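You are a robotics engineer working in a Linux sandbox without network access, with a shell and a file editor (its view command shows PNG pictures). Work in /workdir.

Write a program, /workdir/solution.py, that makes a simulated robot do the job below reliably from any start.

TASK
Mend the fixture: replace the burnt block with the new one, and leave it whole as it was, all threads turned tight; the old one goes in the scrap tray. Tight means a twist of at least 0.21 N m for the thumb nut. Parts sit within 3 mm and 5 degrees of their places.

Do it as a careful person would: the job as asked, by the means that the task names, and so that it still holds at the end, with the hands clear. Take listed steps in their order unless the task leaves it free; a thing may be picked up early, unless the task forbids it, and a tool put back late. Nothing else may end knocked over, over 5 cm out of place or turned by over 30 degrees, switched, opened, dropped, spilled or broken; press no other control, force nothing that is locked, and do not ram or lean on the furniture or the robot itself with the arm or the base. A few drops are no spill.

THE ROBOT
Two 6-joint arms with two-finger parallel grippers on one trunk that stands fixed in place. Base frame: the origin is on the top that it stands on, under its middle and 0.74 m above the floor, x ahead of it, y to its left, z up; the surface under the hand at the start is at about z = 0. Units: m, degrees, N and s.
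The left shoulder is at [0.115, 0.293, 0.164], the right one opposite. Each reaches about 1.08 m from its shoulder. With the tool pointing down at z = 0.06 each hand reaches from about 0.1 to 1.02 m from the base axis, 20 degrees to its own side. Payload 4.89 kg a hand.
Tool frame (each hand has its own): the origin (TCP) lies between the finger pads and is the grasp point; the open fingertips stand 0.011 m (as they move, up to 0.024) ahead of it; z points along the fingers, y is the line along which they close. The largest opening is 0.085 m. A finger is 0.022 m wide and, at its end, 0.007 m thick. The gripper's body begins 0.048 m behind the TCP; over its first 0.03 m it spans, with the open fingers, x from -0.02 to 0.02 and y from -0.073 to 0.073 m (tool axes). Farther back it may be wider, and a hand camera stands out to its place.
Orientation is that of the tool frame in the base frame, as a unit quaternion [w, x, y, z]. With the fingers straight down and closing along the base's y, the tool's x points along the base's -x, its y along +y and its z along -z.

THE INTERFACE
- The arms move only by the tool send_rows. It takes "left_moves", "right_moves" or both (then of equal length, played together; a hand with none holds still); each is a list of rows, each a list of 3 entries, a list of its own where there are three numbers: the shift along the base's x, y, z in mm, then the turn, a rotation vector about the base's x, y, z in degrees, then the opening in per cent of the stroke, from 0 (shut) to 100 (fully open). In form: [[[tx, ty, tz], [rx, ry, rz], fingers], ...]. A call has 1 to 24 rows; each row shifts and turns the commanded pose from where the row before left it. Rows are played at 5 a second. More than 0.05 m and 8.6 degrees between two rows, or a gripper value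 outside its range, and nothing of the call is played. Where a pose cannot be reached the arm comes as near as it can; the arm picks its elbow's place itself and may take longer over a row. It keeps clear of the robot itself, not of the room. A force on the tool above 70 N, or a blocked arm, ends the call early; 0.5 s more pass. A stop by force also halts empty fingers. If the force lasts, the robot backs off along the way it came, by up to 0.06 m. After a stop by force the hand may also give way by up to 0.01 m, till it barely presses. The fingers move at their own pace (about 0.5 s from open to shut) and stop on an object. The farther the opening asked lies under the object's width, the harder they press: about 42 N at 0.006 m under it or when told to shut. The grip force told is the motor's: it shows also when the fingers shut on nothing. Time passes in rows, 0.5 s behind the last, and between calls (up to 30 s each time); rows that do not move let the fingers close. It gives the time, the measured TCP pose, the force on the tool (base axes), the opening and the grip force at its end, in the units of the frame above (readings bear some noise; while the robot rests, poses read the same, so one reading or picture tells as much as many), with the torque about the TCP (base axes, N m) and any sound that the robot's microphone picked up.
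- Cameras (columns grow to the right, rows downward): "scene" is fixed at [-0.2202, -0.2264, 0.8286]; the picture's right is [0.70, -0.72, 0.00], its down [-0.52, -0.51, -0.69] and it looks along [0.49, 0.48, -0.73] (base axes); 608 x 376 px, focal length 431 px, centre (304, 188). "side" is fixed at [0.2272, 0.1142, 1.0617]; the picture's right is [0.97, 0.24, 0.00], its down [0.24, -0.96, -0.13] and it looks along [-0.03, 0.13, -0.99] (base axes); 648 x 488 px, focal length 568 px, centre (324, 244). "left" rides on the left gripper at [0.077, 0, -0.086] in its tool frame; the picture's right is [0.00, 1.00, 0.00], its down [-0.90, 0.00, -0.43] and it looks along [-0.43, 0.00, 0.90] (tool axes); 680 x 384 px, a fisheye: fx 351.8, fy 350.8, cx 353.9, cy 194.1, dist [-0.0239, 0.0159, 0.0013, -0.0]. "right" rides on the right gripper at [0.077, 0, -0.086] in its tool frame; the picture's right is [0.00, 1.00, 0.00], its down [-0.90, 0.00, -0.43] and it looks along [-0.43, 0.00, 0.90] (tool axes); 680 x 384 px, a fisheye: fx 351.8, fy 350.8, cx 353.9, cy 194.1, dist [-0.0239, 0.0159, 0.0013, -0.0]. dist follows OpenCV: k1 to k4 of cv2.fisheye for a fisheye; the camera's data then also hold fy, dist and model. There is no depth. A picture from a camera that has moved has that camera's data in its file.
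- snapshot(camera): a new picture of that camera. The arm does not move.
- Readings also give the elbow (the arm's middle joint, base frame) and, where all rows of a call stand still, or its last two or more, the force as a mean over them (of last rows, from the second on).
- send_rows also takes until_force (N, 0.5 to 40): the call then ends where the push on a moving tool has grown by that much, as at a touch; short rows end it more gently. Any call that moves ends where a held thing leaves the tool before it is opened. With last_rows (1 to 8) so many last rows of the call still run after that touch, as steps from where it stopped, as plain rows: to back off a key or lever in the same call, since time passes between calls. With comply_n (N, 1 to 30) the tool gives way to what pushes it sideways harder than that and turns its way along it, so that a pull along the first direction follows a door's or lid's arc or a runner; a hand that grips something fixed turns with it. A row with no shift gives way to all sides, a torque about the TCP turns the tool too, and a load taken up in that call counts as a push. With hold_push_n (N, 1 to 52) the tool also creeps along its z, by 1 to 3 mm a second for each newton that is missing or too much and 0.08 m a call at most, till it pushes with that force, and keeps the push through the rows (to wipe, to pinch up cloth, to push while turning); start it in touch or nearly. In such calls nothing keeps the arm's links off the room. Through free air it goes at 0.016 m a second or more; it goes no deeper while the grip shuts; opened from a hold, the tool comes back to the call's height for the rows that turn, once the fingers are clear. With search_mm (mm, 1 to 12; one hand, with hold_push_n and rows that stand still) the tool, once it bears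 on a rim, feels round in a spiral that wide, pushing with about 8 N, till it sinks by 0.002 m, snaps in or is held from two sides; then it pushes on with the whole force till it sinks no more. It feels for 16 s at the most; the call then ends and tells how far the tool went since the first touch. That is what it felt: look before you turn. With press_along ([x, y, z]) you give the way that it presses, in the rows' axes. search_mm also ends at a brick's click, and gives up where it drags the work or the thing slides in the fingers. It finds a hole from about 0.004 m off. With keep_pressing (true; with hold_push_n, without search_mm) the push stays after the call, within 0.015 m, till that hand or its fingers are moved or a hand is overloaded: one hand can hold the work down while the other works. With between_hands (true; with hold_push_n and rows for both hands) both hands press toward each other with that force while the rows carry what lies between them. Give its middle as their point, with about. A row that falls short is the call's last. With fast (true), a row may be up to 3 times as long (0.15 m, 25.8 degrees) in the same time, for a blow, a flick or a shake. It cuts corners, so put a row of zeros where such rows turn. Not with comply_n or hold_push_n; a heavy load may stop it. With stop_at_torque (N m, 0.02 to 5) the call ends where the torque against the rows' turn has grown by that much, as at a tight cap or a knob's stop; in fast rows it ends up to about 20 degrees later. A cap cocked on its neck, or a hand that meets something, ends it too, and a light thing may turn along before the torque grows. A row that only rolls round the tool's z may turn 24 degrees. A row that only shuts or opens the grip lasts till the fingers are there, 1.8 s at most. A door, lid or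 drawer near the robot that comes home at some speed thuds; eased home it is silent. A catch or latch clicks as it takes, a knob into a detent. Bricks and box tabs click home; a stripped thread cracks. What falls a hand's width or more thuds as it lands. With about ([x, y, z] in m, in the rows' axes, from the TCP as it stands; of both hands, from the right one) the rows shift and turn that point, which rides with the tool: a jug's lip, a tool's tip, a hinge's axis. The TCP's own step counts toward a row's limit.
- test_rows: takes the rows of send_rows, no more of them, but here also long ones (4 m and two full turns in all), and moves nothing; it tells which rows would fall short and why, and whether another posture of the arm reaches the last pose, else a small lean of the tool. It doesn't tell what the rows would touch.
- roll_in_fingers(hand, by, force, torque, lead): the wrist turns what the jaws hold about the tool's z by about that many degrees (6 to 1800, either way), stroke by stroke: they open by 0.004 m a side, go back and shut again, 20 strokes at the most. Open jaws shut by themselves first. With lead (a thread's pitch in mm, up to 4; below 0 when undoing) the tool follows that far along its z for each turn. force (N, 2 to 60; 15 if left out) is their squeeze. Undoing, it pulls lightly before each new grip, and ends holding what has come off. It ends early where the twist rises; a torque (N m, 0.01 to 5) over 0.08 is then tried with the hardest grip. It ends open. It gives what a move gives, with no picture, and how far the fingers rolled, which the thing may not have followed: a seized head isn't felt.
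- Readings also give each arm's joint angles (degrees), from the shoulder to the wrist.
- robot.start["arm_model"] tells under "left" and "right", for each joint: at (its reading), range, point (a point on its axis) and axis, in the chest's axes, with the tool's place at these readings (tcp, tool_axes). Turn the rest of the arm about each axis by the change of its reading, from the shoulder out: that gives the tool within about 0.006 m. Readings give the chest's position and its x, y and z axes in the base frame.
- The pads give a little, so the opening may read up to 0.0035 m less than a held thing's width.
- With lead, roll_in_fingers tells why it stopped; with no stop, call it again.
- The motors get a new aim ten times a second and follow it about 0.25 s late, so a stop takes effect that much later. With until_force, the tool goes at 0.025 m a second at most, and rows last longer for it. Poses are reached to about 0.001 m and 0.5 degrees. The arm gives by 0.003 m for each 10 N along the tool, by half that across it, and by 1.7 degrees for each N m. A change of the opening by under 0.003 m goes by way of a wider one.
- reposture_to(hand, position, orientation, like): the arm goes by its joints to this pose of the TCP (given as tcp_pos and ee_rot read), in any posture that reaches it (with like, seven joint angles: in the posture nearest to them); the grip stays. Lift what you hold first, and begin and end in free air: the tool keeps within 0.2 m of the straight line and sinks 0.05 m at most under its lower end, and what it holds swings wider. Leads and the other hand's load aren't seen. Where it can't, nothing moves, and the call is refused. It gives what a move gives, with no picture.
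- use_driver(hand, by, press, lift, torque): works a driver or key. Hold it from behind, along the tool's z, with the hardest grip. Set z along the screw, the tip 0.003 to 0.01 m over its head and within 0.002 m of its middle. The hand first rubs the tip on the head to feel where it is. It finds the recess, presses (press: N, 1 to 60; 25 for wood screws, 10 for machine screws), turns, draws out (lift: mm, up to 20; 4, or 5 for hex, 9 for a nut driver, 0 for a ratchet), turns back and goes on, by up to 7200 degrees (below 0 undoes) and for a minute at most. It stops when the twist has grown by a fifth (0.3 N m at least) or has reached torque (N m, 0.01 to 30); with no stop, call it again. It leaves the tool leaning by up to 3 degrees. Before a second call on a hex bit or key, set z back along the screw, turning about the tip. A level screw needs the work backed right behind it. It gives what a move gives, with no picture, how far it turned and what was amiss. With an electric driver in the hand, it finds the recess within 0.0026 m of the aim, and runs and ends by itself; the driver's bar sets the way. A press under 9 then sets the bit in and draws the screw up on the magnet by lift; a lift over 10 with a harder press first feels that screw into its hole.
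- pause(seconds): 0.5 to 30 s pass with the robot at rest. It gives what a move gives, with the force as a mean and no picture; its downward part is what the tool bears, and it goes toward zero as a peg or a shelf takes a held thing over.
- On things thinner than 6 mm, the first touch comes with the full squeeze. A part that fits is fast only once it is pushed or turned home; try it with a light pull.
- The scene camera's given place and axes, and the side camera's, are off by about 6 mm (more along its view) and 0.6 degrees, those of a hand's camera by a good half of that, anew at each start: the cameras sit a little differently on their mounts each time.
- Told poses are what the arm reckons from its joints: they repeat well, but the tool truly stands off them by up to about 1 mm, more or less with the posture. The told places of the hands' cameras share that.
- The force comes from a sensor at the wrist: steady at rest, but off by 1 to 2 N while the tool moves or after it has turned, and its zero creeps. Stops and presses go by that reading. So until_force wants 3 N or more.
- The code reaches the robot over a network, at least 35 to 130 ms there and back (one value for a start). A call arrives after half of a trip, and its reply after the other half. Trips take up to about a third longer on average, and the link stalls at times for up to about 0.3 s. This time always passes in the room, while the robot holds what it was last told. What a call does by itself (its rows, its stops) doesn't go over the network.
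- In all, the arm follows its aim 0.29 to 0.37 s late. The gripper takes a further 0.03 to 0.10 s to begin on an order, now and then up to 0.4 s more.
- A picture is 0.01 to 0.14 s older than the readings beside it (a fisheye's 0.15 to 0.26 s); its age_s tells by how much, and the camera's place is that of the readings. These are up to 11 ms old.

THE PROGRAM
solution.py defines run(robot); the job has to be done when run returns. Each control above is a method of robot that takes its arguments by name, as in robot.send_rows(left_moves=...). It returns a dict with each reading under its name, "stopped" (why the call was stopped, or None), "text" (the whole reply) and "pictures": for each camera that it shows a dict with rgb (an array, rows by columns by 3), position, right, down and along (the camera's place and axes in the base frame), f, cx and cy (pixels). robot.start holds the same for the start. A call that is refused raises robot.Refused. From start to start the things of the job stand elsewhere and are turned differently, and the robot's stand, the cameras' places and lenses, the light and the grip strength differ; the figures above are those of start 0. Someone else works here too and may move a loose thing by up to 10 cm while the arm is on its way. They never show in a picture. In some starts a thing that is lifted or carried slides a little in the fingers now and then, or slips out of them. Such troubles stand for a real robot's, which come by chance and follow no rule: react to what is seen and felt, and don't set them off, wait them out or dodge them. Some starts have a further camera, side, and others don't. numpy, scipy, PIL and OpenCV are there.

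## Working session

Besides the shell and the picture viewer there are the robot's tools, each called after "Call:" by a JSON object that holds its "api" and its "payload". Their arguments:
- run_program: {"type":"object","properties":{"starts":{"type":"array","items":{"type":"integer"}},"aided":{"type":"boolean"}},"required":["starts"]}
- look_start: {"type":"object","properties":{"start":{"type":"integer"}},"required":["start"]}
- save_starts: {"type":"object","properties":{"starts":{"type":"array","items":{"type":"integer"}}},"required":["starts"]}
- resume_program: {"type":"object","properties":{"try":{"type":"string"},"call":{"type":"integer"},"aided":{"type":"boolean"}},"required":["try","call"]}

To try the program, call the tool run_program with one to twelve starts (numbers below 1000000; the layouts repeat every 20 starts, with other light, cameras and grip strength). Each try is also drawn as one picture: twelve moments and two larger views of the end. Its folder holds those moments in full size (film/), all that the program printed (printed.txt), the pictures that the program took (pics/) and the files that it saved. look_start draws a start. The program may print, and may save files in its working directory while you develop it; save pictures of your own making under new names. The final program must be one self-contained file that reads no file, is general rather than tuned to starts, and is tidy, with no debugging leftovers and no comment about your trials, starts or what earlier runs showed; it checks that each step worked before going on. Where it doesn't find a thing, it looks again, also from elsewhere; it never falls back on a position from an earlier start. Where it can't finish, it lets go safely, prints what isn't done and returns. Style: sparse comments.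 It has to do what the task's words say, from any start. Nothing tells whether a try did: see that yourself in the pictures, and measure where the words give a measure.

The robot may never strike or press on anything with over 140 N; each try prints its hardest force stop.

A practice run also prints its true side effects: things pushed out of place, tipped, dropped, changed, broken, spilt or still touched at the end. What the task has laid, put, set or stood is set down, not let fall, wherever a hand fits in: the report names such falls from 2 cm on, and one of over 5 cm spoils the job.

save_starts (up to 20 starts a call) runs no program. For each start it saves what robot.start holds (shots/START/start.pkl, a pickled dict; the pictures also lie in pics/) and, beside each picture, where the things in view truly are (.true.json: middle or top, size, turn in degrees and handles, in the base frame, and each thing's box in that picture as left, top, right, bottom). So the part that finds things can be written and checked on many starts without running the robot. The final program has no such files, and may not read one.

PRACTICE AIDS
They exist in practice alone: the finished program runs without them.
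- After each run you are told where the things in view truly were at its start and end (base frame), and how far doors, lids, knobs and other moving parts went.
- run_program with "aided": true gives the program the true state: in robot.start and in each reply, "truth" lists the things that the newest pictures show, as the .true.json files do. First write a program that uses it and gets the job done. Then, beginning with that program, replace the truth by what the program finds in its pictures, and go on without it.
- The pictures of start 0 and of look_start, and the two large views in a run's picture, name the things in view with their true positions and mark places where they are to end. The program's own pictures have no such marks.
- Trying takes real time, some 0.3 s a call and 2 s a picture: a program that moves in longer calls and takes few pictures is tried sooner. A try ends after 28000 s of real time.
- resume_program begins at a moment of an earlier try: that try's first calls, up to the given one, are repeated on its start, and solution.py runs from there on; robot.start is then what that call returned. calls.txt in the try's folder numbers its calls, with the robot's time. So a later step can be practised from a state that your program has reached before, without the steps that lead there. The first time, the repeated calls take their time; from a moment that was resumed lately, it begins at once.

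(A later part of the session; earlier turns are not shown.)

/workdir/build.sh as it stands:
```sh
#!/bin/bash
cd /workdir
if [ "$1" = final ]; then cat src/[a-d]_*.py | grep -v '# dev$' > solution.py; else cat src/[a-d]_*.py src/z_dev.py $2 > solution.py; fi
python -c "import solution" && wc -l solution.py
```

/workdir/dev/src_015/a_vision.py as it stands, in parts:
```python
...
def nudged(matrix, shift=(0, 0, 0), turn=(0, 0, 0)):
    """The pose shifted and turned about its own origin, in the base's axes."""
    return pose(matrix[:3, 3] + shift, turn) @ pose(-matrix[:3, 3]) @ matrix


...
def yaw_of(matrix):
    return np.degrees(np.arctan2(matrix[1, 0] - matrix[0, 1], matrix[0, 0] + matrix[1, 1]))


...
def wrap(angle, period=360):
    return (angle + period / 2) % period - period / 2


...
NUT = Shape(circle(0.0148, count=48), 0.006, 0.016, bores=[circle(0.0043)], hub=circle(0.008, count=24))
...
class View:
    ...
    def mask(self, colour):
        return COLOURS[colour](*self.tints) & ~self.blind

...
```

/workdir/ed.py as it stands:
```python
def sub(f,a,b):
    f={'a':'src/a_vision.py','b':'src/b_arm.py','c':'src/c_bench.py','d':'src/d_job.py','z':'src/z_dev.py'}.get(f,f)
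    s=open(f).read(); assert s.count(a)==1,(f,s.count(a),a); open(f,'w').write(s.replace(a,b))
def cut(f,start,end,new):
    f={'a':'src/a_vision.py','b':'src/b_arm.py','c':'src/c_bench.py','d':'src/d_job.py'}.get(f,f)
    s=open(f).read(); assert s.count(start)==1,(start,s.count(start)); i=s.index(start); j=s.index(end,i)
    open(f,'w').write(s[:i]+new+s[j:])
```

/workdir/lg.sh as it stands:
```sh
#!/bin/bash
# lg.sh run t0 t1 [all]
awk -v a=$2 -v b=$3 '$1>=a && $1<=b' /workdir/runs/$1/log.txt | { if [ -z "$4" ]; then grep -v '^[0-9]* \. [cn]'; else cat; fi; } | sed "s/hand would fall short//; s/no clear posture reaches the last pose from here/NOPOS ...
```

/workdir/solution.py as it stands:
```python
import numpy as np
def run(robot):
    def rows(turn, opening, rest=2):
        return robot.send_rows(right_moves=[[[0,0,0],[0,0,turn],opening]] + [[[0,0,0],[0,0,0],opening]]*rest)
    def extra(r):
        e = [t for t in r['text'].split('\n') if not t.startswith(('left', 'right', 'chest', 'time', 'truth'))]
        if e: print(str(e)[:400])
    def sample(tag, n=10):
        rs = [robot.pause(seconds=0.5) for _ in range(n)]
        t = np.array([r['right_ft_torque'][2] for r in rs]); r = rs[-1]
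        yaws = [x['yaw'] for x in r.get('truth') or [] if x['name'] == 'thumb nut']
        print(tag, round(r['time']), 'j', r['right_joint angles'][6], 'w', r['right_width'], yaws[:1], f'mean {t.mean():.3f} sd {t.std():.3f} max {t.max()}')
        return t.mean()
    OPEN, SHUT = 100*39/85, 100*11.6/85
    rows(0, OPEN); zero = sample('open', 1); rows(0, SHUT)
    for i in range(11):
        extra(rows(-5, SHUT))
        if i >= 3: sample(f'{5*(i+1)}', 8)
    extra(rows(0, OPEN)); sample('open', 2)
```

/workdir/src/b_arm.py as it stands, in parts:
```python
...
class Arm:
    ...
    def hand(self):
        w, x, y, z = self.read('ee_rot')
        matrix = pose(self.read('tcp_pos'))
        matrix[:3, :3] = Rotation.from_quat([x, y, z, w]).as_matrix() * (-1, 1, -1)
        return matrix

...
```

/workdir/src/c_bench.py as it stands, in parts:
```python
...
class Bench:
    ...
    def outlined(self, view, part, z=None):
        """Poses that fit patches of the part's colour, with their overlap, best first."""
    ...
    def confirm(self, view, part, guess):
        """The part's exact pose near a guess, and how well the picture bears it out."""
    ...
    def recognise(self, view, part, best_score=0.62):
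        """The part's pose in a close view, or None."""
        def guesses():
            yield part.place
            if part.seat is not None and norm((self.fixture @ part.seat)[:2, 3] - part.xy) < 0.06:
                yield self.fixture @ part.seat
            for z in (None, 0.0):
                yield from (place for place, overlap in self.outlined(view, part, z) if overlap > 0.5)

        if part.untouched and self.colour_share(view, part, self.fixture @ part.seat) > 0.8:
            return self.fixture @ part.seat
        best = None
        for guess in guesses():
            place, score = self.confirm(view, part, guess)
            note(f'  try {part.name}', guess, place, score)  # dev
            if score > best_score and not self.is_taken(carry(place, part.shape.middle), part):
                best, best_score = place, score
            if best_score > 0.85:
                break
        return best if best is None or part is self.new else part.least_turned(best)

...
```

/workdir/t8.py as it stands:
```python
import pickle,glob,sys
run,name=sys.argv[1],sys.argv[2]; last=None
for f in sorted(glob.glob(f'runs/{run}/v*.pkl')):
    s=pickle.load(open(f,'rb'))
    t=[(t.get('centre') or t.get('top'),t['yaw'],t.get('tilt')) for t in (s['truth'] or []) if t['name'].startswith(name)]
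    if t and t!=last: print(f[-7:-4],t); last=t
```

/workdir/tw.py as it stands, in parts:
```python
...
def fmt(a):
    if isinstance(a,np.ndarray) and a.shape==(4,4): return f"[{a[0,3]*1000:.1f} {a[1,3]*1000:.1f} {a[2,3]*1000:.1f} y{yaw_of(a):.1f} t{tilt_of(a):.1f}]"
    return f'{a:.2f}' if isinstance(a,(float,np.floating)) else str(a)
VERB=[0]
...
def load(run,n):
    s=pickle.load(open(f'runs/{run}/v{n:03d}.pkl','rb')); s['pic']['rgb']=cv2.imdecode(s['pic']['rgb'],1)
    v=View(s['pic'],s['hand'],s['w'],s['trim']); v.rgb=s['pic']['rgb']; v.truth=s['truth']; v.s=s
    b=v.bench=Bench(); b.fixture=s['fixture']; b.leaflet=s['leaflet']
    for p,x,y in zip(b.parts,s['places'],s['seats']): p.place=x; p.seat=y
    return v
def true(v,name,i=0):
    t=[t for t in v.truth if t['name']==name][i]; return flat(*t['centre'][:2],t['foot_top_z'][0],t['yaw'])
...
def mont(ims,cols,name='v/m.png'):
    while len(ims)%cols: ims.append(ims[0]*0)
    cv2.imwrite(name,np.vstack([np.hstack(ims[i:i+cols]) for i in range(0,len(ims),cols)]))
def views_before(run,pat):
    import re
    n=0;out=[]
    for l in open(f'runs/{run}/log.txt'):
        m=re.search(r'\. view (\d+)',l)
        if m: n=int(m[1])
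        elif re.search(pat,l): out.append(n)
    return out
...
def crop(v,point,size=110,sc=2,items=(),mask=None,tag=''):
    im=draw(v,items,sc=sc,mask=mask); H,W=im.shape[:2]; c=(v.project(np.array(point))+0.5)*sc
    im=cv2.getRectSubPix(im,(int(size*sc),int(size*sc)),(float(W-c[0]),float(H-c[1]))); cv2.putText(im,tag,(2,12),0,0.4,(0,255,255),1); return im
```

```bash
cd /workdir && ./build.sh dev && t=$(grep "STEP fit the new block" runs/016_start34/log.txt | cut -d' ' -f1); ./lg.sh 016_start34 $t $((t+150)) "" 170 | grep -v "variant\|fits"
```

```text
1900 solution.py
363 . view 31
363 key -0.67
363 STEP fit the new block
368 . view 32
368 try new block [277.1 -157.3 0.0 y77.7 t0.0] [279.7 -156.3 -0.0 y-108.0 t0.0] 0.85
368 locate new block [279.7 -156.3 -0.0 y-108.0 t0.0]
373 hold new block [-0.4 0.0 -32.5 y-180.0 t0.2] [72. 0. 0.] 29.90
380 . view 33
380 slide new block [-0.4 0.0 -32.5 y-180.0 t0.2] -0.11 0.69
383 lowered new block False 4.30 [-0.1 -0.2 4.3 0.1 -0. -0.3] [0.2, 0.3, 0.4]
383 . view 34
383 slide new block [-0.4 0.0 -32.5 y-180.0 t0.2] 0.04 0.60
401 EXTRA ['the right tool went since the first touch: [-0.0002, -0.0004, 0.0]']
402 lowered new block True 4.40 [-0. -0.4 4.4 1.1 -0.3 0.3] [0.6, 1.3, 1.0]
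402 . view 35
402 slide new block [-0.4 0.0 -32.5 y-180.0 t0.2] 0.27 0.57
404 . view 36
404 slide new block [-0.4 0.0 -32.5 y-180.0 t0.2] 0.06 0.63
408 lowered new block False 4.20 [-0. -0.2 4.2 0.1 0.2 0.1] [0.2, 0.2, 0.2]
408 . view 37
408 slide new block [-0.4 0.0 -32.5 y-180.0 t0.2] 0.21 0.56
425 EXTRA ['the right tool went since the first touch: [0.0003, -0.0004, -0.0001]']
426 lowered new block True 3.70 [ 0.3 -0.3 3.7 -0.4 0.9 0.2] [3.9, 1.7, 1.0]
426 . view 38
426 slide new block [-0.4 0.0 -32.5 y-180.0 t0.2] 0.10 0.52
428 . view 39
428 slide new block [-0.4 0.0 -32.5 y-180.0 t0.2] 0.27 0.55
432 lowered new block False 3.90 [-0.1 -0.5 3.9 0.1 0.3 -0. ] [0.6, 0.8, 0.2]
432 . view 40
432 slide new block [-0.4 0.0 -32.5 y-180.0 t0.2] 0.16 0.42
450 EXTRA ['the right tool went since the first touch: [0.0002, 0.0015, -0.0009]']
451 lowered new block True 2.70 [ 0.7 1.2 2.7 -0.7 0.8 2.4] [0.2, 0.0, 1.5]
451 . view 41
451 slide new block [-0.4 0.0 -32.5 y-180.0 t0.2] 0.57 0.47
456 . view 42
456 slide new block [-0.4 0.0 -32.5 y-180.0 t0.2] 0.53 0.54
456 . view 43
463 set_down new block True -0.00 [89. 0. -0.]
470 . view 44
474 . view 45
477 . view 46
480 . view 47
480 lump [250. 131. 12.] [250.6 130.7 -0.1 y89.8 t0.6] 0.97 0.89
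480 all round new block 4 [250.6 130.7 -0.1 y89.8 t0.6]
480 try first thumb nut [309.6 200.8 -0.0 y49.2 t0.0] [309.9 200.7 -0.0 y49.2 t0.0] 1.00
480 try first thumb nut [309.9 200.7 -0.0 y49.2 t0.0] [309.5 201.3 -0.0 y49.2 t0.0] 1.00
480 try second thumb nut [274.4 -78.4 -0.0 y40.7 t0.0] [274.7 -79.7 0.0 y40.7 t0.0] 1.00
480 try second thumb nut [274.4 -78.4 -0.0 y40.7 t0.0] [276.0 -78.4 -0.0 y40.7 t0.0] 1.00
480 try nest frame [359.9 -144.9 -0.1 y90.0 t0.0] [356.6 -139.4 -0.1 y87.6 t0.0] 0.00
480 try nest frame [359.9 -144.9 -0.1 y90.0 t0.0] [361.6 -143.9 -0.1 y90.5 t0.0] 1.00
480 try guide plate [339.2 315.6 -0.0 y90.2 t0.0] [338.8 315.1 -0.0 y90.2 t0.0] 0.87
480 try guide plate [339.2 315.6 -0.0 y90.2 t0.0] [338.6 315.5 -0.0 y89.9 t0.0] 0.01
480 try burnt block [183.5 24.4 4.0 y79.6 t0.0] [184.1 24.2 4.0 y81.2 t0.0] 0.32
480 try burnt block [184.8 23.0 4.0 y80.6 t0.0] [184.1 24.2 4.0 y81.4 t0.0] 0.32
480 try burnt block [178.6 20.2 0.0 y72.9 t0.0] [179.9 21.7 0.0 y-98.9 t0.0] 0.54
480 try burnt block [183.5 24.4 4.0 y79.6 t0.0] [184.3 24.5 4.0 y-100.4 t0.0] 0.32
480 try burnt block [181.6 25.6 4.0 y-108.0 t0.0] [184.2 24.5 4.0 y-100.4 t0.0] 0.32
480 try burnt block [183.1 25.3 0.0 y73.7 t0.0] [185.1 22.5 0.0 y-100.4 t0.0] 0.31
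480 try burnt block [308.0 218.9 0.0 y148.4 t0.0] [312.0 219.4 0.0 y142.0 t0.0] 0.33
480 try scrap tray [186.8 19.5 -0.2 y-55.4 t0.0] [186.8 18.9 -0.2 y-55.4 t0.0] 0.75
480 try scrap tray [155.4 19.8 0.0 y16.0 t0.0] [150.7 14.5 0.0 y18.4 t0.0] 0.24
480 try scrap tray [155.4 19.8 0.0 y16.0 t0.0] [150.7 14.5 0.0 y18.4 t0.0] 0.24
480 try scrap tray [186.8 19.5 -0.2 y-55.4 t0.0] [186.4 21.4 -0.2 y-55.1 t0.0] 0.81
480 try scrap tray [187.0 19.3 0.0 y124.7 t0.0] [186.3 21.6 0.0 y124.9 t0.0] 0.81
480 try scrap tray [187.0 19.3 0.0 y124.7 t0.0] [186.3 21.6 0.0 y124.9 t0.0] 0.81
497 hold new block [-0.5 -0.0 -33.8 y-0.0 t0.2] [90. 0. 0.] 29.90
506 . view 48
506 slide new block [-0.5 -0.0 -33.8 y-0.0 t0.2] -1.64 0.65
510 lowered new block False 3.60 [ 0.6 -0.1 3.6 0.1 0.1 0.2] [-0.1, -0.3, 0.5]
510 . view 49
510 slide new block [-0.5 -0.0 -35.4 y-0.0 t0.2] 0.29 0.42
```

```bash
cd /workdir && ./lg.sh 016_start34 506 560 "" 170 | grep -v "variant\|fits\|try"; grep "calibrated" runs/016_start34/log.txt; cat tw.py; python t8.py 016_start34 "new block" | tail -22
```

```text
506 . view 48
506 slide new block [-0.5 -0.0 -33.8 y-0.0 t0.2] -1.64 0.65
510 lowered new block False 3.60 [ 0.6 -0.1 3.6 0.1 0.1 0.2] [-0.1, -0.3, 0.5]
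510 . view 49
510 slide new block [-0.5 -0.0 -35.4 y-0.0 t0.2] 0.29 0.42
514 EXTRA ['the right tool went since the first touch: [-0.0005, -0.0012, -0.005]']
516 lowered new block True -1.70 [ 0.1 -1.6 -1.7 -0.6 -0.3 0.2] [-0.5, 0.3, 0.8]
524 . view 50
524 locate new block [339.8 50.2 21.9 y-90.3 t0.7]
524 STEP fit the guide plate
528 . view 51
528 locate guide plate [339.4 315.4 0.1 y90.2 t0.0]
533 hold guide plate [-0.1 0.0 -23.2 y0.0 t0.0] [90. 0. 0.] 50.00
540 . view 52
540 slide guide plate [-0.1 0.0 -23.2 y0.0 t0.0] 0.45 0.78
547 lowered guide plate False -0.10 [-0.3 0.6 -0.1 -0.1 0.2 0. ] [0.2, -0.4, 0.5]
551 . view 53
551 locate guide plate [339.4 50.9 40.1 y89.9 t0.3]
551 STEP fit the nest frame
554 . view 54
554 locate nest frame [359.7 -144.5 -0.1 y90.0 t0.0]
559 hold nest frame [-0.0 -0.0 -22.9 y0.0 t0.3] [90. 0. 0.] 50.00
37 calibrated left 7 [339.0 49.5 0.0 y90.0 t0.0] 0.82 [-1.34 4.04 -0.05 -0.32 -0.08 0.22 -0.38 0.48 -0.42]
73 calibrated right 7 [339.9 50.5 0.0 y90.1 t0.0] 0.79 [ 0.25 -0.56 0.39 -0.06 0.45 -0.12 0.1 -1.33 -1.09]
import pickle,glob,sys,time
exec(''.join(open(f).read() for f in sorted(glob.glob('/workdir/src/[a-d]_*.py'))))
np.set_printoptions(precision=2,suppress=True,linewidth=170)
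def fmt(a):
    if isinstance(a,np.ndarray) and a.shape==(4,4): return f"[{a[0,3]*1000:.1f} {a[1,3]*1000:.1f} {a[2,3]*1000:.1f} y{yaw_of(a):.1f} t{tilt_of(a):.1f}]"
    return f'{a:.2f}' if isinstance(a,(float,np.floating)) else str(a)
VERB=[0]
def note(*a):
    if VERB[0]: print(*map(fmt,a))
def load(run,n):
    s=pickle.load(open(f'runs/{run}/v{n:03d}.pkl','rb')); s['pic']['rgb']=cv2.imdecode(s['pic']['rgb'],1)
    v=View(s['pic'],s['hand'],s['w'],s['trim']); v.rgb=s['pic']['rgb']; v.truth=s['truth']; v.s=s
    b=v.bench=Bench(); b.fixture=s['fixture']; b.leaflet=s['leaflet']
    for p,x,y in zip(b.parts,s['places'],s['seats']): p.place=x; p.seat=y
    return v
def true(v,name,i=0):
    t=[t for t in v.truth if t['name']==name][i]; return flat(*t['centre'][:2],t['foot_top_z'][0],t['yaw'])
def draw(v,items=(),sc=2,crop=None,tag='',mask=None):
    im=v.rgb[...,::-1].copy()
    im[v.blind^ndimage.binary_erosion(v.blind)]=(255,0,255)
    if mask is not None: im[mask^ndimage.binary_dilation(mask)]=(0,255,255)
    im=cv2.resize(im,None,fx=sc,fy=sc,interpolation=cv2.INTER_CUBIC if sc>=1 else cv2.INTER_AREA); allp=[]
    for shape,place in items:
        _,px,n=v.facing(shape,place); off,c=v.nearest_edges(px,n,1.5); allp.append(px)
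        for p,o,k in zip(px,off,c): cv2.circle(im,tuple(np.rint(((p+0.5)*sc-0.5)*8).astype(int)),6,(0,255,0) if abs(o)<0.8 and k>2.5 else (0,0,255),-1,cv2.LINE_AA,3)
    if crop:
        c=(np.concatenate(allp).mean(0)*sc); im=cv2.getRectSubPix(im,crop,tuple(map(float,c.round())))
    im=np.ascontiguousarray(im[::-1,::-1]); cv2.putText(im,tag,(4,16),0,0.5,(0,255,255),1); return im
def mont(ims,cols,name='v/m.png'):
    while len(ims)%cols: ims.append(ims[0]*0)
    cv2.imwrite(name,np.vstack([np.hstack(ims[i:i+cols]) for i in range(0,len(ims),cols)]))
def views_before(run,pat):
    import re
    n=0;out=[]
    for l in open(f'runs/{run}/log.txt'):
        m=re.search(r'\. view (\d+)',l)
        if m: n=int(m[1])
        elif re.search(pat,l): out.append(n)
    return out
def drops():
    import os,re
    out=[]
    for run in sorted(os.listdir('runs')):
        if run[:3] in ('011','012'):
            for l in open(f'runs/{run}/log.txt'):
                m=re.match(r'\d+ DROP (\d) (\d+) (\d) (.*)',l)
                if m: out.append((run,int(m[1]),int(m[2]),int(m[3]),eval(m[4])))
    return out
def crop(v,point,size=110,sc=2,items=(),mask=None,tag=''):
    im=draw(v,items,sc=sc,mask=mask); H,W=im.shape[:2]; c=(v.project(np.array(point))+0.5)*sc
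    im=cv2.getRectSubPix(im,(int(size*sc),int(size*sc)),(float(W-c[0]),float(H-c[1]))); cv2.putText(im,tag,(2,12),0,0.4,(0,255,255),1); return im
001 [([0.286, -0.159, 0.012], 72.0, 0)]
033 [([0.34, 0.051, 0.048], 90.0, 0)]
034 [([0.34, 0.05, 0.038], 90.0, 0)]
035 [([0.34, 0.05, 0.038], 91.0, 1)]
036 [([0.34, 0.049, 0.049], 91.0, 1)]
037 [([0.34, 0.05, 0.038], 90.0, 1)]
038 [([0.34, 0.05, 0.038], 90.0, 2)]
039 [([0.338, 0.049, 0.049], 89.0, 2)]
040 [([0.34, 0.05, 0.038], 90.0, 1)]
041 [([0.34, 0.051, 0.037], 90.0, 4)]
042 [([0.339, 0.051, 0.089], 90.0, 4)]
044 [([0.251, 0.13, 0.012], 90.0, 0)]
048 [([0.341, 0.05, 0.049], -90.0, 0)]
049 [([0.341, 0.051, 0.039], -90.0, 0)]
050 [([0.34, 0.05, 0.034], -90.0, 0)]
```

```bash
cd /workdir && cat > t16.py <<'EOF'
from tw import *
VERB[0]=1
v=load('016_start34',32); b=v.bench
p=b.recognise(v,b.new); t=true(v,'new block'); print(fmt(p),fmt(t))
q,s=b.confirm(v,b.new,t); print(fmt(q),s)
print([ (fmt(a),o) for a,o in b.outlined(v,b.new)])
mont([crop(v,t[:3,3],140,3,[(BLOCK.edges,p)],tag='found'),crop(v,t[:3,3],140,3,[(BLOCK.edges,q)],tag='from truth'),crop(v,t[:3,3],140,3,mask=v.mask('orange'))],3)
EOF
python t16.py; grep "survey" runs/016_start34/log.txt
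```

```text
  try new block [277.1 -157.3 0.0 y77.7 t0.0] [279.7 -156.3 -0.0 y-108.0 t0.0] 0.85
[279.7 -156.3 -0.0 y-108.0 t0.0] [286.0 -159.0 0.0 y72.0 t0.0]
[285.4 -158.2 0.0 y72.2 t0.0] 1.0
[('[285.4 -158.1 0.0 y72.4 t0.0]', np.float64(0.978890023833844))]
15 survey nest frame [330.6 53.9 50.0 y90.2 t0.0] 0.88
15 survey scrap tray [178.9 19.6 0.0 y-55.4 t0.0] 0.96
15 survey new block [277.1 -157.3 0.0 y77.7 t0.0] 0.94
```

View /workdir/v/m.png

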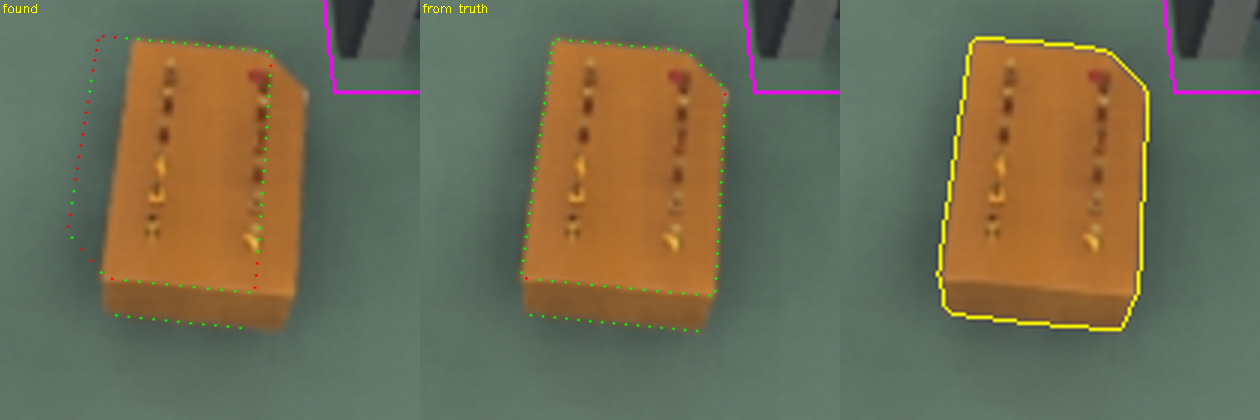

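```bash
cd /workdir && python - <<'EOF'
from ed import *
sub('c','if best_score > 0.85:','if best_score > 0.97:')
EOF
cat > t17.py <<'EOF'
from tw import *
import os,re
rng=np.random.default_rng(0)
names=sys.argv[1:]
for name in names:
  res=[]
  for run in sorted(os.listdir('runs')):
    if run[:3] not in ('010','013','014','015','016') or not os.path.exists(f'runs/{run}/log.txt'): continue
    for n in views_before(run,f'locate (first |second )?{name} \\[')[:3]:
        try: v=load(run,n)
        except Exception as e: continue
        b=v.bench; parts=[p for p in b.parts if p.name.endswith(name)]
        ts=[t for t in v.truth if t['name']==name]
        if not ts: continue
        i=int(np.argmin([norm(t['centre'][:2]-v.hand[:2,3]) for t in ts]))
        if ts[i]['tilt']>1: continue
        t=true(v,name,i); part=min(parts,key=lambda p:norm(p.xy-t[:2,3]))
        if t[2,3]>0.008: continue
        for k in range(4):
            part.place=nudged(t,(*rng.normal(0,0.006,2),0),(0,0,rng.normal(0,4)+180*rng.integers(2)))
            t0=time.time(); p=b.recognise(v,part)
            if p is None: print(run,n,'none'); continue
            e=inv(t)@p; per=360 if name=='new block' else 180
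            a=0 if part.shape is NUT else wrap(yaw_of(e),per)
            res.append((e[0,3]*1e3,e[1,3]*1e3,a,time.time()-t0))
            if norm(e[:2,3])>0.0025 or abs(a)>2.5: print(run,n,np.round(res[-1],1))
  res=np.array(res); print(name,len(res),np.sqrt((res**2).mean(0)),abs(res).max(0))
EOF
(timeout 550 python t17.py "new block" "thumb nut" > /tmp/a.txt &  timeout 550 python t17.py "guide plate" "nest frame" > /tmp/b.txt; wait); cat /tmp/a.txt /tmp/b.txt
```

```text
014_start20 55 [   0.8    2.  -180.     0.1]
new block 88 [ 0.71  0.71 19.19  0.18] [  1.23   2.   179.99   0.39]
thumb nut 84 [0.7  0.75 0.   0.12] [1.61 1.41 0.   0.28]
010_start8 58 [ 6.1 -2.7 -0.3  0.4]
010_start8 58 [ 5.9 -2.7 -0.3  0.4]
010_start8 58 [ 6.1 -2.7 -0.3  0.4]
010_start8 58 [ 6.1 -2.7 -0.3  0.4]
016_start29 36 [-2.2 -3.3 -0.4  0.4]
016_start29 36 [-2.2 -3.3 -0.4  0.5]
016_start29 36 [-2.2 -3.3 -0.4  0.4]
016_start29 36 [-2.2 -3.3 -0.4  0.4]
guide plate 140 [1.32 0.97 0.2  0.23] [6.11 3.27 0.43 0.78]
nest frame 156 [0.68 0.58 0.27 0.33] [1.29 1.95 0.71 0.65]
```

```bash
cd /workdir && cat > t16.py <<'EOF'
from tw import *
VERB[0]=1
ims=[]
for run,n,name in (('014_start20',55,'new block'),('010_start8',58,'guide plate'),('016_start29',36,'guide plate')):
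    v=load(run,n); b=v.bench; part=[p for p in b.parts if p.name==name][0]
    p=b.recognise(v,part); t=true(v,name); print(run,fmt(p),fmt(t))
    ims+=[crop(v,t[:3,3],300,1.4,[(part.shape.edges,p)],tag='found'),crop(v,t[:3,3],300,1.4,[(part.shape.edges,t)],tag='truth')]
mont(ims[::2]+ims[1::2],3)
EOF
python t16.py; python t8.py 016_start29 "guide plate"; python t8.py 010_start8 "guide plate"; grep -A12 "view 36$" runs/016_start29/log.txt | cut -c1-150
```

```text
  try new block [131.3 151.6 -0.0 y-179.9 t0.0] [131.1 151.1 -0.0 y179.5 t0.0] 1.00
014_start20 [131.1 151.1 -0.0 y179.5 t0.0] [132.0 153.0 0.0 y180.0 t0.0]
  try guide plate [260.7 300.5 0.1 y89.8 t0.0] [264.2 306.6 0.1 y89.5 t0.0] 0.40
  try guide plate [277.1 342.9 0.0 y90.1 t0.0] [277.3 342.9 0.1 y89.7 t0.0] 0.92
  try guide plate [277.1 342.9 0.0 y90.1 t0.0] [277.3 342.9 0.1 y89.7 t0.0] 0.92
010_start8 [277.3 342.9 0.1 y89.7 t0.0] [280.0 349.0 0.0 y-90.0 t0.0]
  try guide plate [306.4 -50.5 -0.1 y89.6 t0.0] [307.4 -54.4 -0.1 y89.5 t0.0] 0.00
  try guide plate [357.8 -102.6 0.0 y89.6 t0.0] [356.7 -101.8 -0.0 y89.6 t0.0] 0.91
  try guide plate [357.8 -102.6 0.0 y89.6 t0.0] [356.7 -101.8 -0.0 y89.6 t0.0] 0.91
016_start29 [356.7 -101.8 -0.0 y89.6 t0.0] [360.0 -104.0 0.0 y-90.0 t0.0]
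001 [([0.29, 0.15, 0.045], -90.0, 0)]
024 [([0.291, 0.15, 0.045], -90.0, 0)]
026 [([0.306, -0.049, 0.005], -90.0, 0)]
036 [([0.36, -0.104, 0.005], -90.0, 0)]
038 [([0.291, 0.151, 0.086], -90.0, 0)]
039 [([0.291, 0.151, 0.076], -90.0, 0)]
040 [([0.29, 0.149, 0.045], -90.0, 0)]
001 [([0.29, 0.1, 0.045], -90.0, 0)]
028 [([0.291, 0.1, 0.045], -90.0, 0)]
033 [([0.291, 0.1, 0.083], -90.0, 0)]
034 [([0.261, 0.3, 0.005], -90.0, 0)]
058 [([0.28, 0.349, 0.005], -90.0, 0)]
059 [([0.29, 0.372, 0.005], -90.0, 0)]
061 [([0.291, 0.1, 0.087], -90.0, 0)]
062 [([0.291, 0.1, 0.045], -90.0, 0)]
416 . view 36
416 try guide plate [306.4 -50.5 -0.1 y89.6 t0.0] [307.4 -54.4 -0.1 y89.5 t0.0] 0.00
416 try guide plate [357.8 -102.6 0.0 y89.6 t0.0] [356.7 -101.8 -0.0 y89.6 t0.0] 0.91
416 locate guide plate [356.7 -101.8 -0.0 y89.6 t0.0]
418 . c262 r  [ 357. -101.2 69.8] j 29.20 -60.10 F [5.1, -5.5, 7.9] Tz 0.13 w 68.00 g 0.10 
418 . view 37
418 try guide plate [356.7 -101.8 -0.0 y89.6 t0.0] [360.6 -105.8 -0.1 y89.4 t0.0] 1.00
418 locate guide plate [360.6 -105.8 -0.1 y89.4 t0.0]
420 . c265 r  [ 360.7 -105.4 47.8] j 28.50 -60.80 F [5.1, -5.5, 8.3] Tz 0.13 w 67.50 g 0.00 
423 . c266 r {'until_force': 6} [ 360.4 -105.3 22.3] j 28.50 -60.80 F [0.0, 0.2, 0.1] Tz -0.01 w 67.50 g 0.20 
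424 . c267 r  [ 360.4 -105.4 22.5] j 28.30 -61.00 F [-0.2, -0.2, -0.1] Tz -0.01 w 49.90 g 37.80 
424 hold guide plate [-0.5 -0.0 -22.6 y-0.0 t0.1] [89. 0. 0.] 49.90
426 . c268 r {'until_force': 20} [ 360.5 -105.6 34.4] j 28.30 -61.00 F [-0.3, 0.2, -1.0] Tz -0.01 w 49.90 g 37.80 
```

View /workdir/v/m.png

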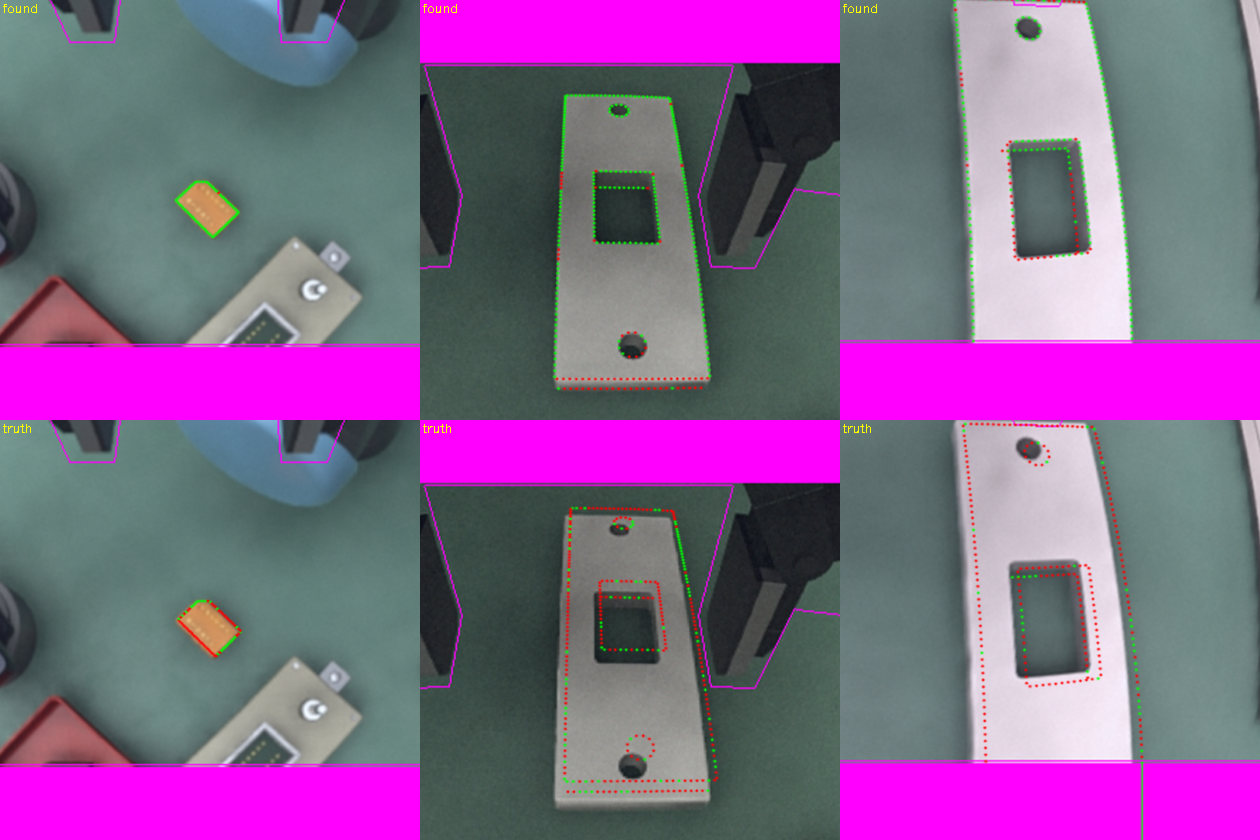

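```bash
cd /workdir && ./build.sh dev
```

```text
1900 solution.py
```

Call:
{"api": "run_program", "payload": {"starts": [100,101,102,103,104,105,107,115]}}

```text
start 100: the program ran to its end; ended at 962 s after 640 calls; force stops 0; side effects: none; picture: runs/021_start100/film.png
truly, at the start (base frame, m): new block middle [0.131, 0.152, 0.012], turned 180.0 degrees; guide plate middle [0.24, 0.1, 0.045], turned -90.0 degrees; nest frame middle [0.24, 0.1, 0.055], turned -90.0 degrees; thumb nut middle [0.24, 0.158, 0.068], turned -90.0 degrees; thumb nut middle [0.24, 0.042, 0.068], turned -90.0 degrees; burnt block middle [0.24, 0.1, 0.034], turned -90.0 degrees; head scrap top [0.146, -0.023, 0.004], turned 5.0 degrees; fixture leaflet middle [0.523, 0.104, 0.133], turned -108.0 degrees; scrap tray middle [0.146, -0.023, 0.013], turned 5.0 degrees
truly, at the end (base frame, m): new block middle [0.24, 0.1, 0.034], turned -90.0 degrees; guide plate middle [0.24, 0.099, 0.045], turned -90.0 degrees; nest frame middle [0.24, 0.099, 0.055], turned -89.0 degrees; thumb nut middle [0.24, 0.158, 0.068], turned -150.0 degrees; thumb nut middle [0.24, 0.042, 0.068], turned -107.0 degrees; burnt block middle [0.145, -0.021, 0.016], turned -130.0 degrees; head scrap top [0.146, -0.023, 0.004], turned 5.0 degrees
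The first thumb nut bears a twist of 0.34 N m.
The second thumb nut bears a twist of 0.34 N m.
The fixture is mended and the burnt block lies in the scrap tray.

start 101: the program ran to its end; ended at 894 s after 635 calls; force stops 0; side effects: none; picture: runs/021_start101/film.png
truly, at the start (base frame, m): new block middle [0.311, -0.014, 0.012], turned 54.0 degrees; guide plate middle [0.29, 0.15, 0.045], turned -90.0 degrees; nest frame middle [0.29, 0.15, 0.055], turned -90.0 degrees; thumb nut middle [0.29, 0.208, 0.068], turned -90.0 degrees; thumb nut middle [0.29, 0.092, 0.068], turned -90.0 degrees; burnt block middle [0.29, 0.15, 0.034], turned -90.0 degrees; head scrap top [0.217, -0.173, 0.004], turned 166.0 degrees; fixture leaflet middle [0.53, 0.053, 0.133], turned -104.0 degrees
truly, at the end (base frame, m): new block middle [0.29, 0.15, 0.034], turned -90.0 degrees; guide plate middle [0.29, 0.151, 0.045], turned -90.0 degrees; nest frame middle [0.291, 0.15, 0.055], turned -90.0 degrees; thumb nut middle [0.29, 0.208, 0.068], turned -150.0 degrees; thumb nut middle [0.29, 0.092, 0.068], turned -106.0 degrees; burnt block middle [0.218, -0.17, 0.016], turned -149.0 degrees; head scrap top [0.217, -0.173, 0.004], turned 166.0 degrees
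The first thumb nut bears a twist of 0.36 N m.
The second thumb nut bears a twist of 0.33 N m.
The fixture is mended and the burnt block lies in the scrap tray.

start 102: the program ran to its end; ended at 913 s after 647 calls; force stops 0; side effects: none; picture: runs/021_start102/film.png
truly, at the start (base frame, m): new block middle [0.485, 0.116, 0.012], turned -101.0 degrees; guide plate middle [0.34, 0.15, 0.045], turned -90.0 degrees; nest frame middle [0.34, 0.15, 0.055], turned -90.0 degrees; thumb nut middle [0.34, 0.208, 0.068], turned -90.0 degrees; thumb nut middle [0.34, 0.092, 0.068], turned -90.0 degrees; burnt block middle [0.34, 0.15, 0.034], turned -90.0 degrees; head scrap top [0.247, -0.082, 0.004], turned 123.0 degrees; scrap tray middle [0.247, -0.082, 0.013], turned 123.0 degrees; fixture leaflet middle [0.671, 0.1, 0.133], turned -87.0 degrees
truly, at the end (base frame, m): new block middle [0.34, 0.15, 0.034], turned -90.0 degrees; guide plate middle [0.341, 0.151, 0.045], turned -90.0 degrees; nest frame middle [0.341, 0.15, 0.055], turned -90.0 degrees; thumb nut middle [0.34, 0.208, 0.068], turned -151.0 degrees; thumb nut middle [0.34, 0.092, 0.068], turned -109.0 degrees; burnt block middle [0.249, -0.083, 0.016], turned -147.0 degrees; head scrap top [0.247, -0.082, 0.004], turned 123.0 degrees
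The first thumb nut bears a twist of 0.36 N m.
The second thumb nut bears a twist of 0.35 N m.
The fixture is mended and the burnt block lies in the scrap tray.

start 103: the program ran to its end; ended at 917 s after 662 calls; force stops 0; side effects: none; picture: runs/021_start103/film.png
truly, at the start (base frame, m): new block middle [0.233, 0.159, 0.012], turned 74.0 degrees; guide plate middle [0.29, 0.0, 0.045], turned -90.0 degrees; nest frame middle [0.29, 0.0, 0.055], turned -90.0 degrees; thumb nut middle [0.29, 0.058, 0.068], turned -90.0 degrees; thumb nut middle [0.29, -0.058, 0.068], turned -90.0 degrees; burnt block middle [0.29, 0.0, 0.034], turned -90.0 degrees; head scrap top [0.28, -0.191, 0.004], turned 50.0 degrees; fixture leaflet middle [0.55, 0.037, 0.133], turned -106.0 degrees; scrap tray middle [0.28, -0.191, 0.013], turned 50.0 degrees
truly, at the end (base frame, m): new block middle [0.29, 0.0, 0.034], turned -90.0 degrees; guide plate middle [0.29, 0.0, 0.045], turned -90.0 degrees; nest frame middle [0.291, 0.0, 0.055], turned -90.0 degrees; thumb nut middle [0.29, 0.058, 0.068], turned -106.0 degrees; thumb nut middle [0.29, -0.058, 0.068], turned -62.0 degrees; burnt block middle [0.279, -0.19, 0.016], turned -175.0 degrees; head scrap top [0.28, -0.191, 0.004], turned 50.0 degrees
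The first thumb nut bears a twist of 0.31 N m.
The second thumb nut bears a twist of 0.33 N m.
The fixture is mended and the burnt block lies in the scrap tray.

start 104: the program ran to its end; ended at 870 s after 626 calls; force stops 0; side effects: none; picture: runs/021_start104/film.png
truly, at the start (base frame, m): new block middle [0.409, -0.123, 0.012], turned 118.0 degrees; guide plate middle [0.34, 0.1, 0.045], turned -90.0 degrees; nest frame middle [0.34, 0.1, 0.055], turned -90.0 degrees; thumb nut middle [0.34, 0.158, 0.068], turned -90.0 degrees; thumb nut middle [0.34, 0.042, 0.068], turned -90.0 degrees; burnt block middle [0.34, 0.1, 0.034], turned -90.0 degrees; head scrap top [0.134, -0.072, 0.004], turned 139.0 degrees; fixture leaflet middle [0.573, 0.201, 0.133], turned -85.0 degrees
truly, at the end (base frame, m): new block middle [0.34, 0.1, 0.034], turned -90.0 degrees; guide plate middle [0.34, 0.101, 0.045], turned -90.0 degrees; nest frame middle [0.339, 0.1, 0.055], turned -90.0 degrees; thumb nut middle [0.34, 0.158, 0.068], turned -108.0 degrees; thumb nut middle [0.34, 0.042, 0.068], turned -64.0 degrees; burnt block middle [0.133, -0.073, 0.016], turned -131.0 degrees; head scrap top [0.134, -0.072, 0.004], turned 139.0 degrees
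The first thumb nut bears a twist of 0.39 N m.
The second thumb nut bears a twist of 0.37 N m.
The fixture is mended and the burnt block lies in the scrap tray.

start 105: the program ran to its end; ended at 1088 s after 763 calls; force stops 0; side effects: none; picture: runs/021_start105/film.png
truly, at the start (base frame, m): new block middle [0.368, -0.073, 0.012], turned 11.0 degrees; guide plate middle [0.29, 0.05, 0.045], turned -90.0 degrees; nest frame middle [0.29, 0.05, 0.055], turned -90.0 degrees; thumb nut middle [0.29, 0.108, 0.068], turned -90.0 degrees; thumb nut middle [0.29, -0.008, 0.068], turned -90.0 degrees; burnt block middle [0.29, 0.05, 0.034], turned -90.0 degrees; head scrap top [0.236, -0.145, 0.004], turned 72.0 degrees; fixture leaflet middle [0.529, -0.019, 0.133], turned -95.0 degrees
truly, at the end (base frame, m): new block middle [0.29, 0.05, 0.034], turned -90.0 degrees; guide plate middle [0.29, 0.049, 0.045], turned -89.0 degrees; nest frame middle [0.289, 0.051, 0.055], turned -90.0 degrees; thumb nut middle [0.29, 0.108, 0.068], turned -151.0 degrees; thumb nut middle [0.29, -0.008, 0.068], turned -62.0 degrees; burnt block middle [0.236, -0.146, 0.016], turned -153.0 degrees; head scrap top [0.236, -0.145, 0.004], turned 72.0 degrees
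Setback with the guide plate: the fingers did not close on the guide plate
Setback with the guide plate: there is no clear way for the hand
The first thumb nut bears a twist of 0.31 N m.
The second thumb nut bears a twist of 0.34 N m.
The fixture is mended and the burnt block lies in the scrap tray.

start 107: the program ran to its end; ended at 1030 s after 686 calls; force stops 0; side effects: none; picture: runs/021_start107/film.png
truly, at the start (base frame, m): new block middle [0.185, -0.046, 0.012], turned -37.0 degrees; guide plate middle [0.29, 0.0, 0.045], turned -90.0 degrees; nest frame middle [0.29, 0.0, 0.055], turned -90.0 degrees; thumb nut middle [0.29, 0.058, 0.068], turned -90.0 degrees; thumb nut middle [0.29, -0.058, 0.068], turned -90.0 degrees; burnt block middle [0.29, 0.0, 0.034], turned -90.0 degrees; head scrap top [0.202, -0.291, 0.004], turned 74.0 degrees; fixture leaflet middle [0.499, 0.04, 0.133], turned -98.0 degrees
truly, at the end (base frame, m): new block middle [0.29, 0.0, 0.034], turned -90.0 degrees; guide plate middle [0.29, 0.001, 0.045], turned -90.0 degrees; nest frame middle [0.291, 0.001, 0.055], turned -90.0 degrees; thumb nut middle [0.29, 0.058, 0.068], turned -107.0 degrees; thumb nut middle [0.29, -0.058, 0.068], turned -60.0 degrees; burnt block middle [0.202, -0.291, 0.016], turned -61.0 degrees; head scrap top [0.202, -0.291, 0.004], turned 74.0 degrees
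Setback with the burnt block: the scrap tray is out of reach of this hand
The first thumb nut bears a twist of 0.33 N m.
The second thumb nut bears a twist of 0.38 N m.
The fixture is mended and the burnt block lies in the scrap tray.

start 115: the program ran to its end; ended at 1031 s after 710 calls; force stops 0; side effects: none; picture: runs/021_start115/film.png
truly, at the start (base frame, m): new block middle [0.164, -0.141, 0.012], turned 74.0 degrees; guide plate middle [0.24, 0.0, 0.045], turned -90.0 degrees; nest frame middle [0.24, 0.0, 0.055], turned -90.0 degrees; thumb nut middle [0.24, 0.058, 0.068], turned -90.0 degrees; thumb nut middle [0.24, -0.058, 0.068], turned -90.0 degrees; burnt block middle [0.24, 0.0, 0.034], turned -90.0 degrees; head scrap top [0.168, -0.277, 0.004], turned -116.0 degrees; fixture leaflet middle [0.49, -0.075, 0.133], turned -101.0 degrees
truly, at the end (base frame, m): new block middle [0.24, 0.0, 0.034], turned -90.0 degrees; guide plate middle [0.24, 0.001, 0.045], turned -90.0 degrees; nest frame middle [0.24, 0.0, 0.055], turned -90.0 degrees; thumb nut middle [0.24, 0.058, 0.068], turned -105.0 degrees; thumb nut middle [0.24, -0.058, 0.068], turned -61.0 degrees; burnt block middle [0.171, -0.278, 0.016], turned -71.0 degrees; head scrap top [0.168, -0.277, 0.004], turned -116.0 degrees
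Setback with the burnt block: the scrap tray is out of reach of this hand
Setback with the new block: the new block does not go into its seat
The first thumb nut bears a twist of 0.37 N m.
The second thumb nut bears a twist of 0.36 N m.
The fixture is mended and the burnt block lies in the scrap tray.
```

```bash
cd /workdir; grep -h EXTRA runs/021*/log.txt | grep -v "first touch" | cut -c1-200 | sort | uniq -c; t=$(grep "STEP find the pocket" runs/021_start115/log.txt | cut -d' ' -f1); ./lg.sh 021_start115 $t $((t+200)) "" 170 | grep -v "variant\|fits\|try [fsgb]\|try nest\|view"; grep calibrated runs/021_start115/log.txt; for r in runs/021_*; do echo $r; grep -E "tighten [0-9]|borne" $r/log.txt | awk '{ if ($2=="tighten") printf "%s ", $4; else if ($2=="borne") print " => " $3; }'; done
```

```text
394 locate scrap tray [167.5 -276.2 -0.1 y63.9 t0.0]
394 STEP find the pocket's key
399 key -0.65
399 STEP fit the new block
399 change right (0.44, 0.31, 0.58)
418 try new block [158.7 -141.4 0.0 y74.8 t0.0] [164.7 -141.7 0.0 y73.6 t0.0] 1.00
418 locate new block [164.7 -141.7 0.0 y73.6 t0.0]
424 hold new block [-1.0 0.0 -32.9 y0.0 t0.3] [74. 0. 0.] 29.90
433 slide new block [-1.0 0.0 -32.9 y0.0 t0.3] 3.13 0.71
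437 lowered new block False 3.10 [-0.2 1.4 3.1 -0.3 -0.1 0.1] [0.2, 0.8, 0.5]
437 slide new block [-1.0 0.0 -29.8 y0.0 t0.3] 0.09 0.36
444 EXTRA ['the right tool went since the first touch: [0.0005, -0.0004, 0.0004]']
445 lowered new block True 3.20 [ 0.3 1.2 3.2 0. -0.4 0.4] [-1.0, 0.6, 1.6]
445 slide new block [-1.0 0.0 -29.8 y0.0 t0.3] 0.02 0.38
447 slide new block [-1.0 0.0 -29.8 y0.0 t0.3] -0.17 0.67
450 lowered new block False 8.00 [-0.4 0.3 8. 0. 0.2 0. ] [0.2, 1.3, 0.7]
450 slide new block [-1.0 0.0 -29.8 y0.0 t0.3] -1.89 0.35
456 EXTRA ['the right tool went since the first touch: [-0.0002, 0.0015, -0.0046]']
458 lowered new block True 3.20 [-0.2 2.2 3.2 0. -0.1 -0.7] [0.0, -0.6, 1.3]
458 slide new block [-1.0 0.0 -29.8 y0.0 t0.3] -0.35 0.39
460 slide new block [-1.0 0.0 -29.8 y0.0 t0.3] -0.25 0.67
463 lowered new block False 8.00 [0.5 0.3 8. 0. 0.2 0.3] [-1.1, 0.9, 0.4]
463 slide new block [-1.0 0.0 -29.8 y0.0 t0.3] -0.27 0.67
470 EXTRA ['the right tool went since the first touch: [-0.001, 0.0013, -0.0046]']
471 lowered new block True 3.10 [-0.3 2.1 3.1 0. -0. -0.8] [-0.2, -0.2, 0.2]
471 slide new block [-1.0 0.0 -29.8 y0.0 t0.3] -0.04 0.47
476 slide new block [-1.0 0.0 -29.8 y0.0 t0.3] 0.01 0.70
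482 set_down new block True 3.00 [-90. 0. -0.]
496 lump [330. -3. 8.] [330.3 -1.0 0.1 y-90.1 t0.0] 0.91 0.92
496 all round new block 4 [330.3 -1.0 0.1 y-90.1 t0.0]
511 hold new block [0.2 -0.0 -32.0 y-180.0 t0.3] [90. 0. 0.] 29.90
516 slide new block [0.2 -0.0 -32.0 y-180.0 t0.3] -0.27 0.65
521 lowered new block False 0.00 [-0.2 -0.1 0. -0.2 -0. 0.2] [0.5, -0.1, 0.8]
524 try new block [240.5 -1.0 22.0 y-90.0 t0.0] [240.3 -1.4 22.2 y-90.3 t0.0] 1.00
524 locate new block [240.3 -1.4 22.2 y-90.3 t0.0]
524 STEP fit the guide plate
529 locate guide plate [319.9 240.7 0.0 y90.0 t0.0]
535 hold guide plate [0.0 -0.0 -22.3 y-0.0 t0.1] [90. 0. 0.] 50.00
541 slide guide plate [0.0 -0.0 -22.3 y-0.0 t0.1] 0.19 0.75
547 lowered guide plate False 18.90 [ 0.5 0.1 18.9 -0.2 0. -0.3] [-0.6, 0.1, -0.6]
547 slide guide plate [0.0 -0.0 -22.3 y-0.0 t0.1] 0.09 0.71
552 EXTRA ['the right tool went since the first touch: [-0.0012, 0.0004, -0.0177]']
553 lowered guide plate True -0.20 [-0.7 0.5 -0.2 -0.3 -0.3 0.5] [0.5, -0.5, -0.7]
557 locate guide plate [239.9 -0.3 39.9 y89.6 t0.3]
557 STEP fit the nest frame
559 locate nest frame [141.3 0.6 -0.0 y90.1 t0.0]
565 hold nest frame [-0.4 -0.0 -23.3 y0.0 t0.5] [90. 0. 0.] 50.00
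570 slide nest frame [-0.4 -0.0 -23.3 y0.0 t0.5] -0.01 0.78
576 lowered nest frame False -0.10 [ 0.2 0.4 -0.1 0.2 0.1 -0.4] [-0.2, 0.7, 2.1]
580 locate nest frame [240.7 -1.0 50.7 y90.1 t0.6]
580 STEP tighten the first thumb nut
583 locate first thumb nut [310.4 123.5 0.0 y54.3 t0.0]
589 hold first thumb nut [-0.3 -0.0 -27.1 y0.0 t0.2] [54. 0. 0.] 27.70
594 slide first thumb nut [-0.3 -0.0 -27.1 y0.0 t0.2] 0.46 0.76
36 calibrated left 7 [239.8 1.1 -0.0 y90.0 t0.0] 0.84 [ 0.49 3.35 -2.93 -0.42 -0.07 0.87 -0.21 0.46 -0.87]
73 calibrated right 7 [240.5 -1.0 -0.0 y90.0 t0.0] 0.87 [-1.32 2.21 0.73 -0.13 0.13 -0.02 -0.04 -0.42 -0.61]
runs/021_start100
0.12 0.10 0.15 0.17 0.27 0.34  => 0.34
0.09 0.13 0.19 0.23 0.30 0.33 0.28  => 0.34
runs/021_start101
0.07 0.11 0.12 0.18 0.24 0.29 0.34  => 0.36
0.08 0.12 0.15 0.20 0.26 0.32 0.27  => 0.33
runs/021_start102
0.08 0.12 0.15 0.22 0.23 0.33 0.26 0.24  => 0.36
0.05 0.13 0.15 0.18 0.24 0.27 0.33 0.29  => 0.35
runs/021_start103
0.11 0.09 0.13 0.18 0.22 0.22 0.34 0.32 0.31  => 0.31
-0.10 0.10 0.05 0.15 0.23 0.20 0.28 0.35  => 0.33
runs/021_start104
0.05 0.14 0.17 0.20 0.25 0.32 0.37  => 0.39
0.01 0.11 0.17 0.20 0.24 0.31 0.36  => 0.37
runs/021_start105
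0.07 0.19 0.19 0.20 0.19 0.25 0.34  => 0.31
0.09 0.09 0.15 0.21 0.24 0.31 0.37  => 0.34
runs/021_start107
0.06 0.11 0.15 0.16 0.26 0.32 0.30 0.24  => 0.33
0.10 0.08 0.15 0.20 0.26 0.39  => 0.38
runs/021_start115
0.09 0.10 0.18 0.14 0.20 0.29 0.38  => 0.37
0.05 0.11 0.18 0.18 0.29 0.31 0.36  => 0.36
```

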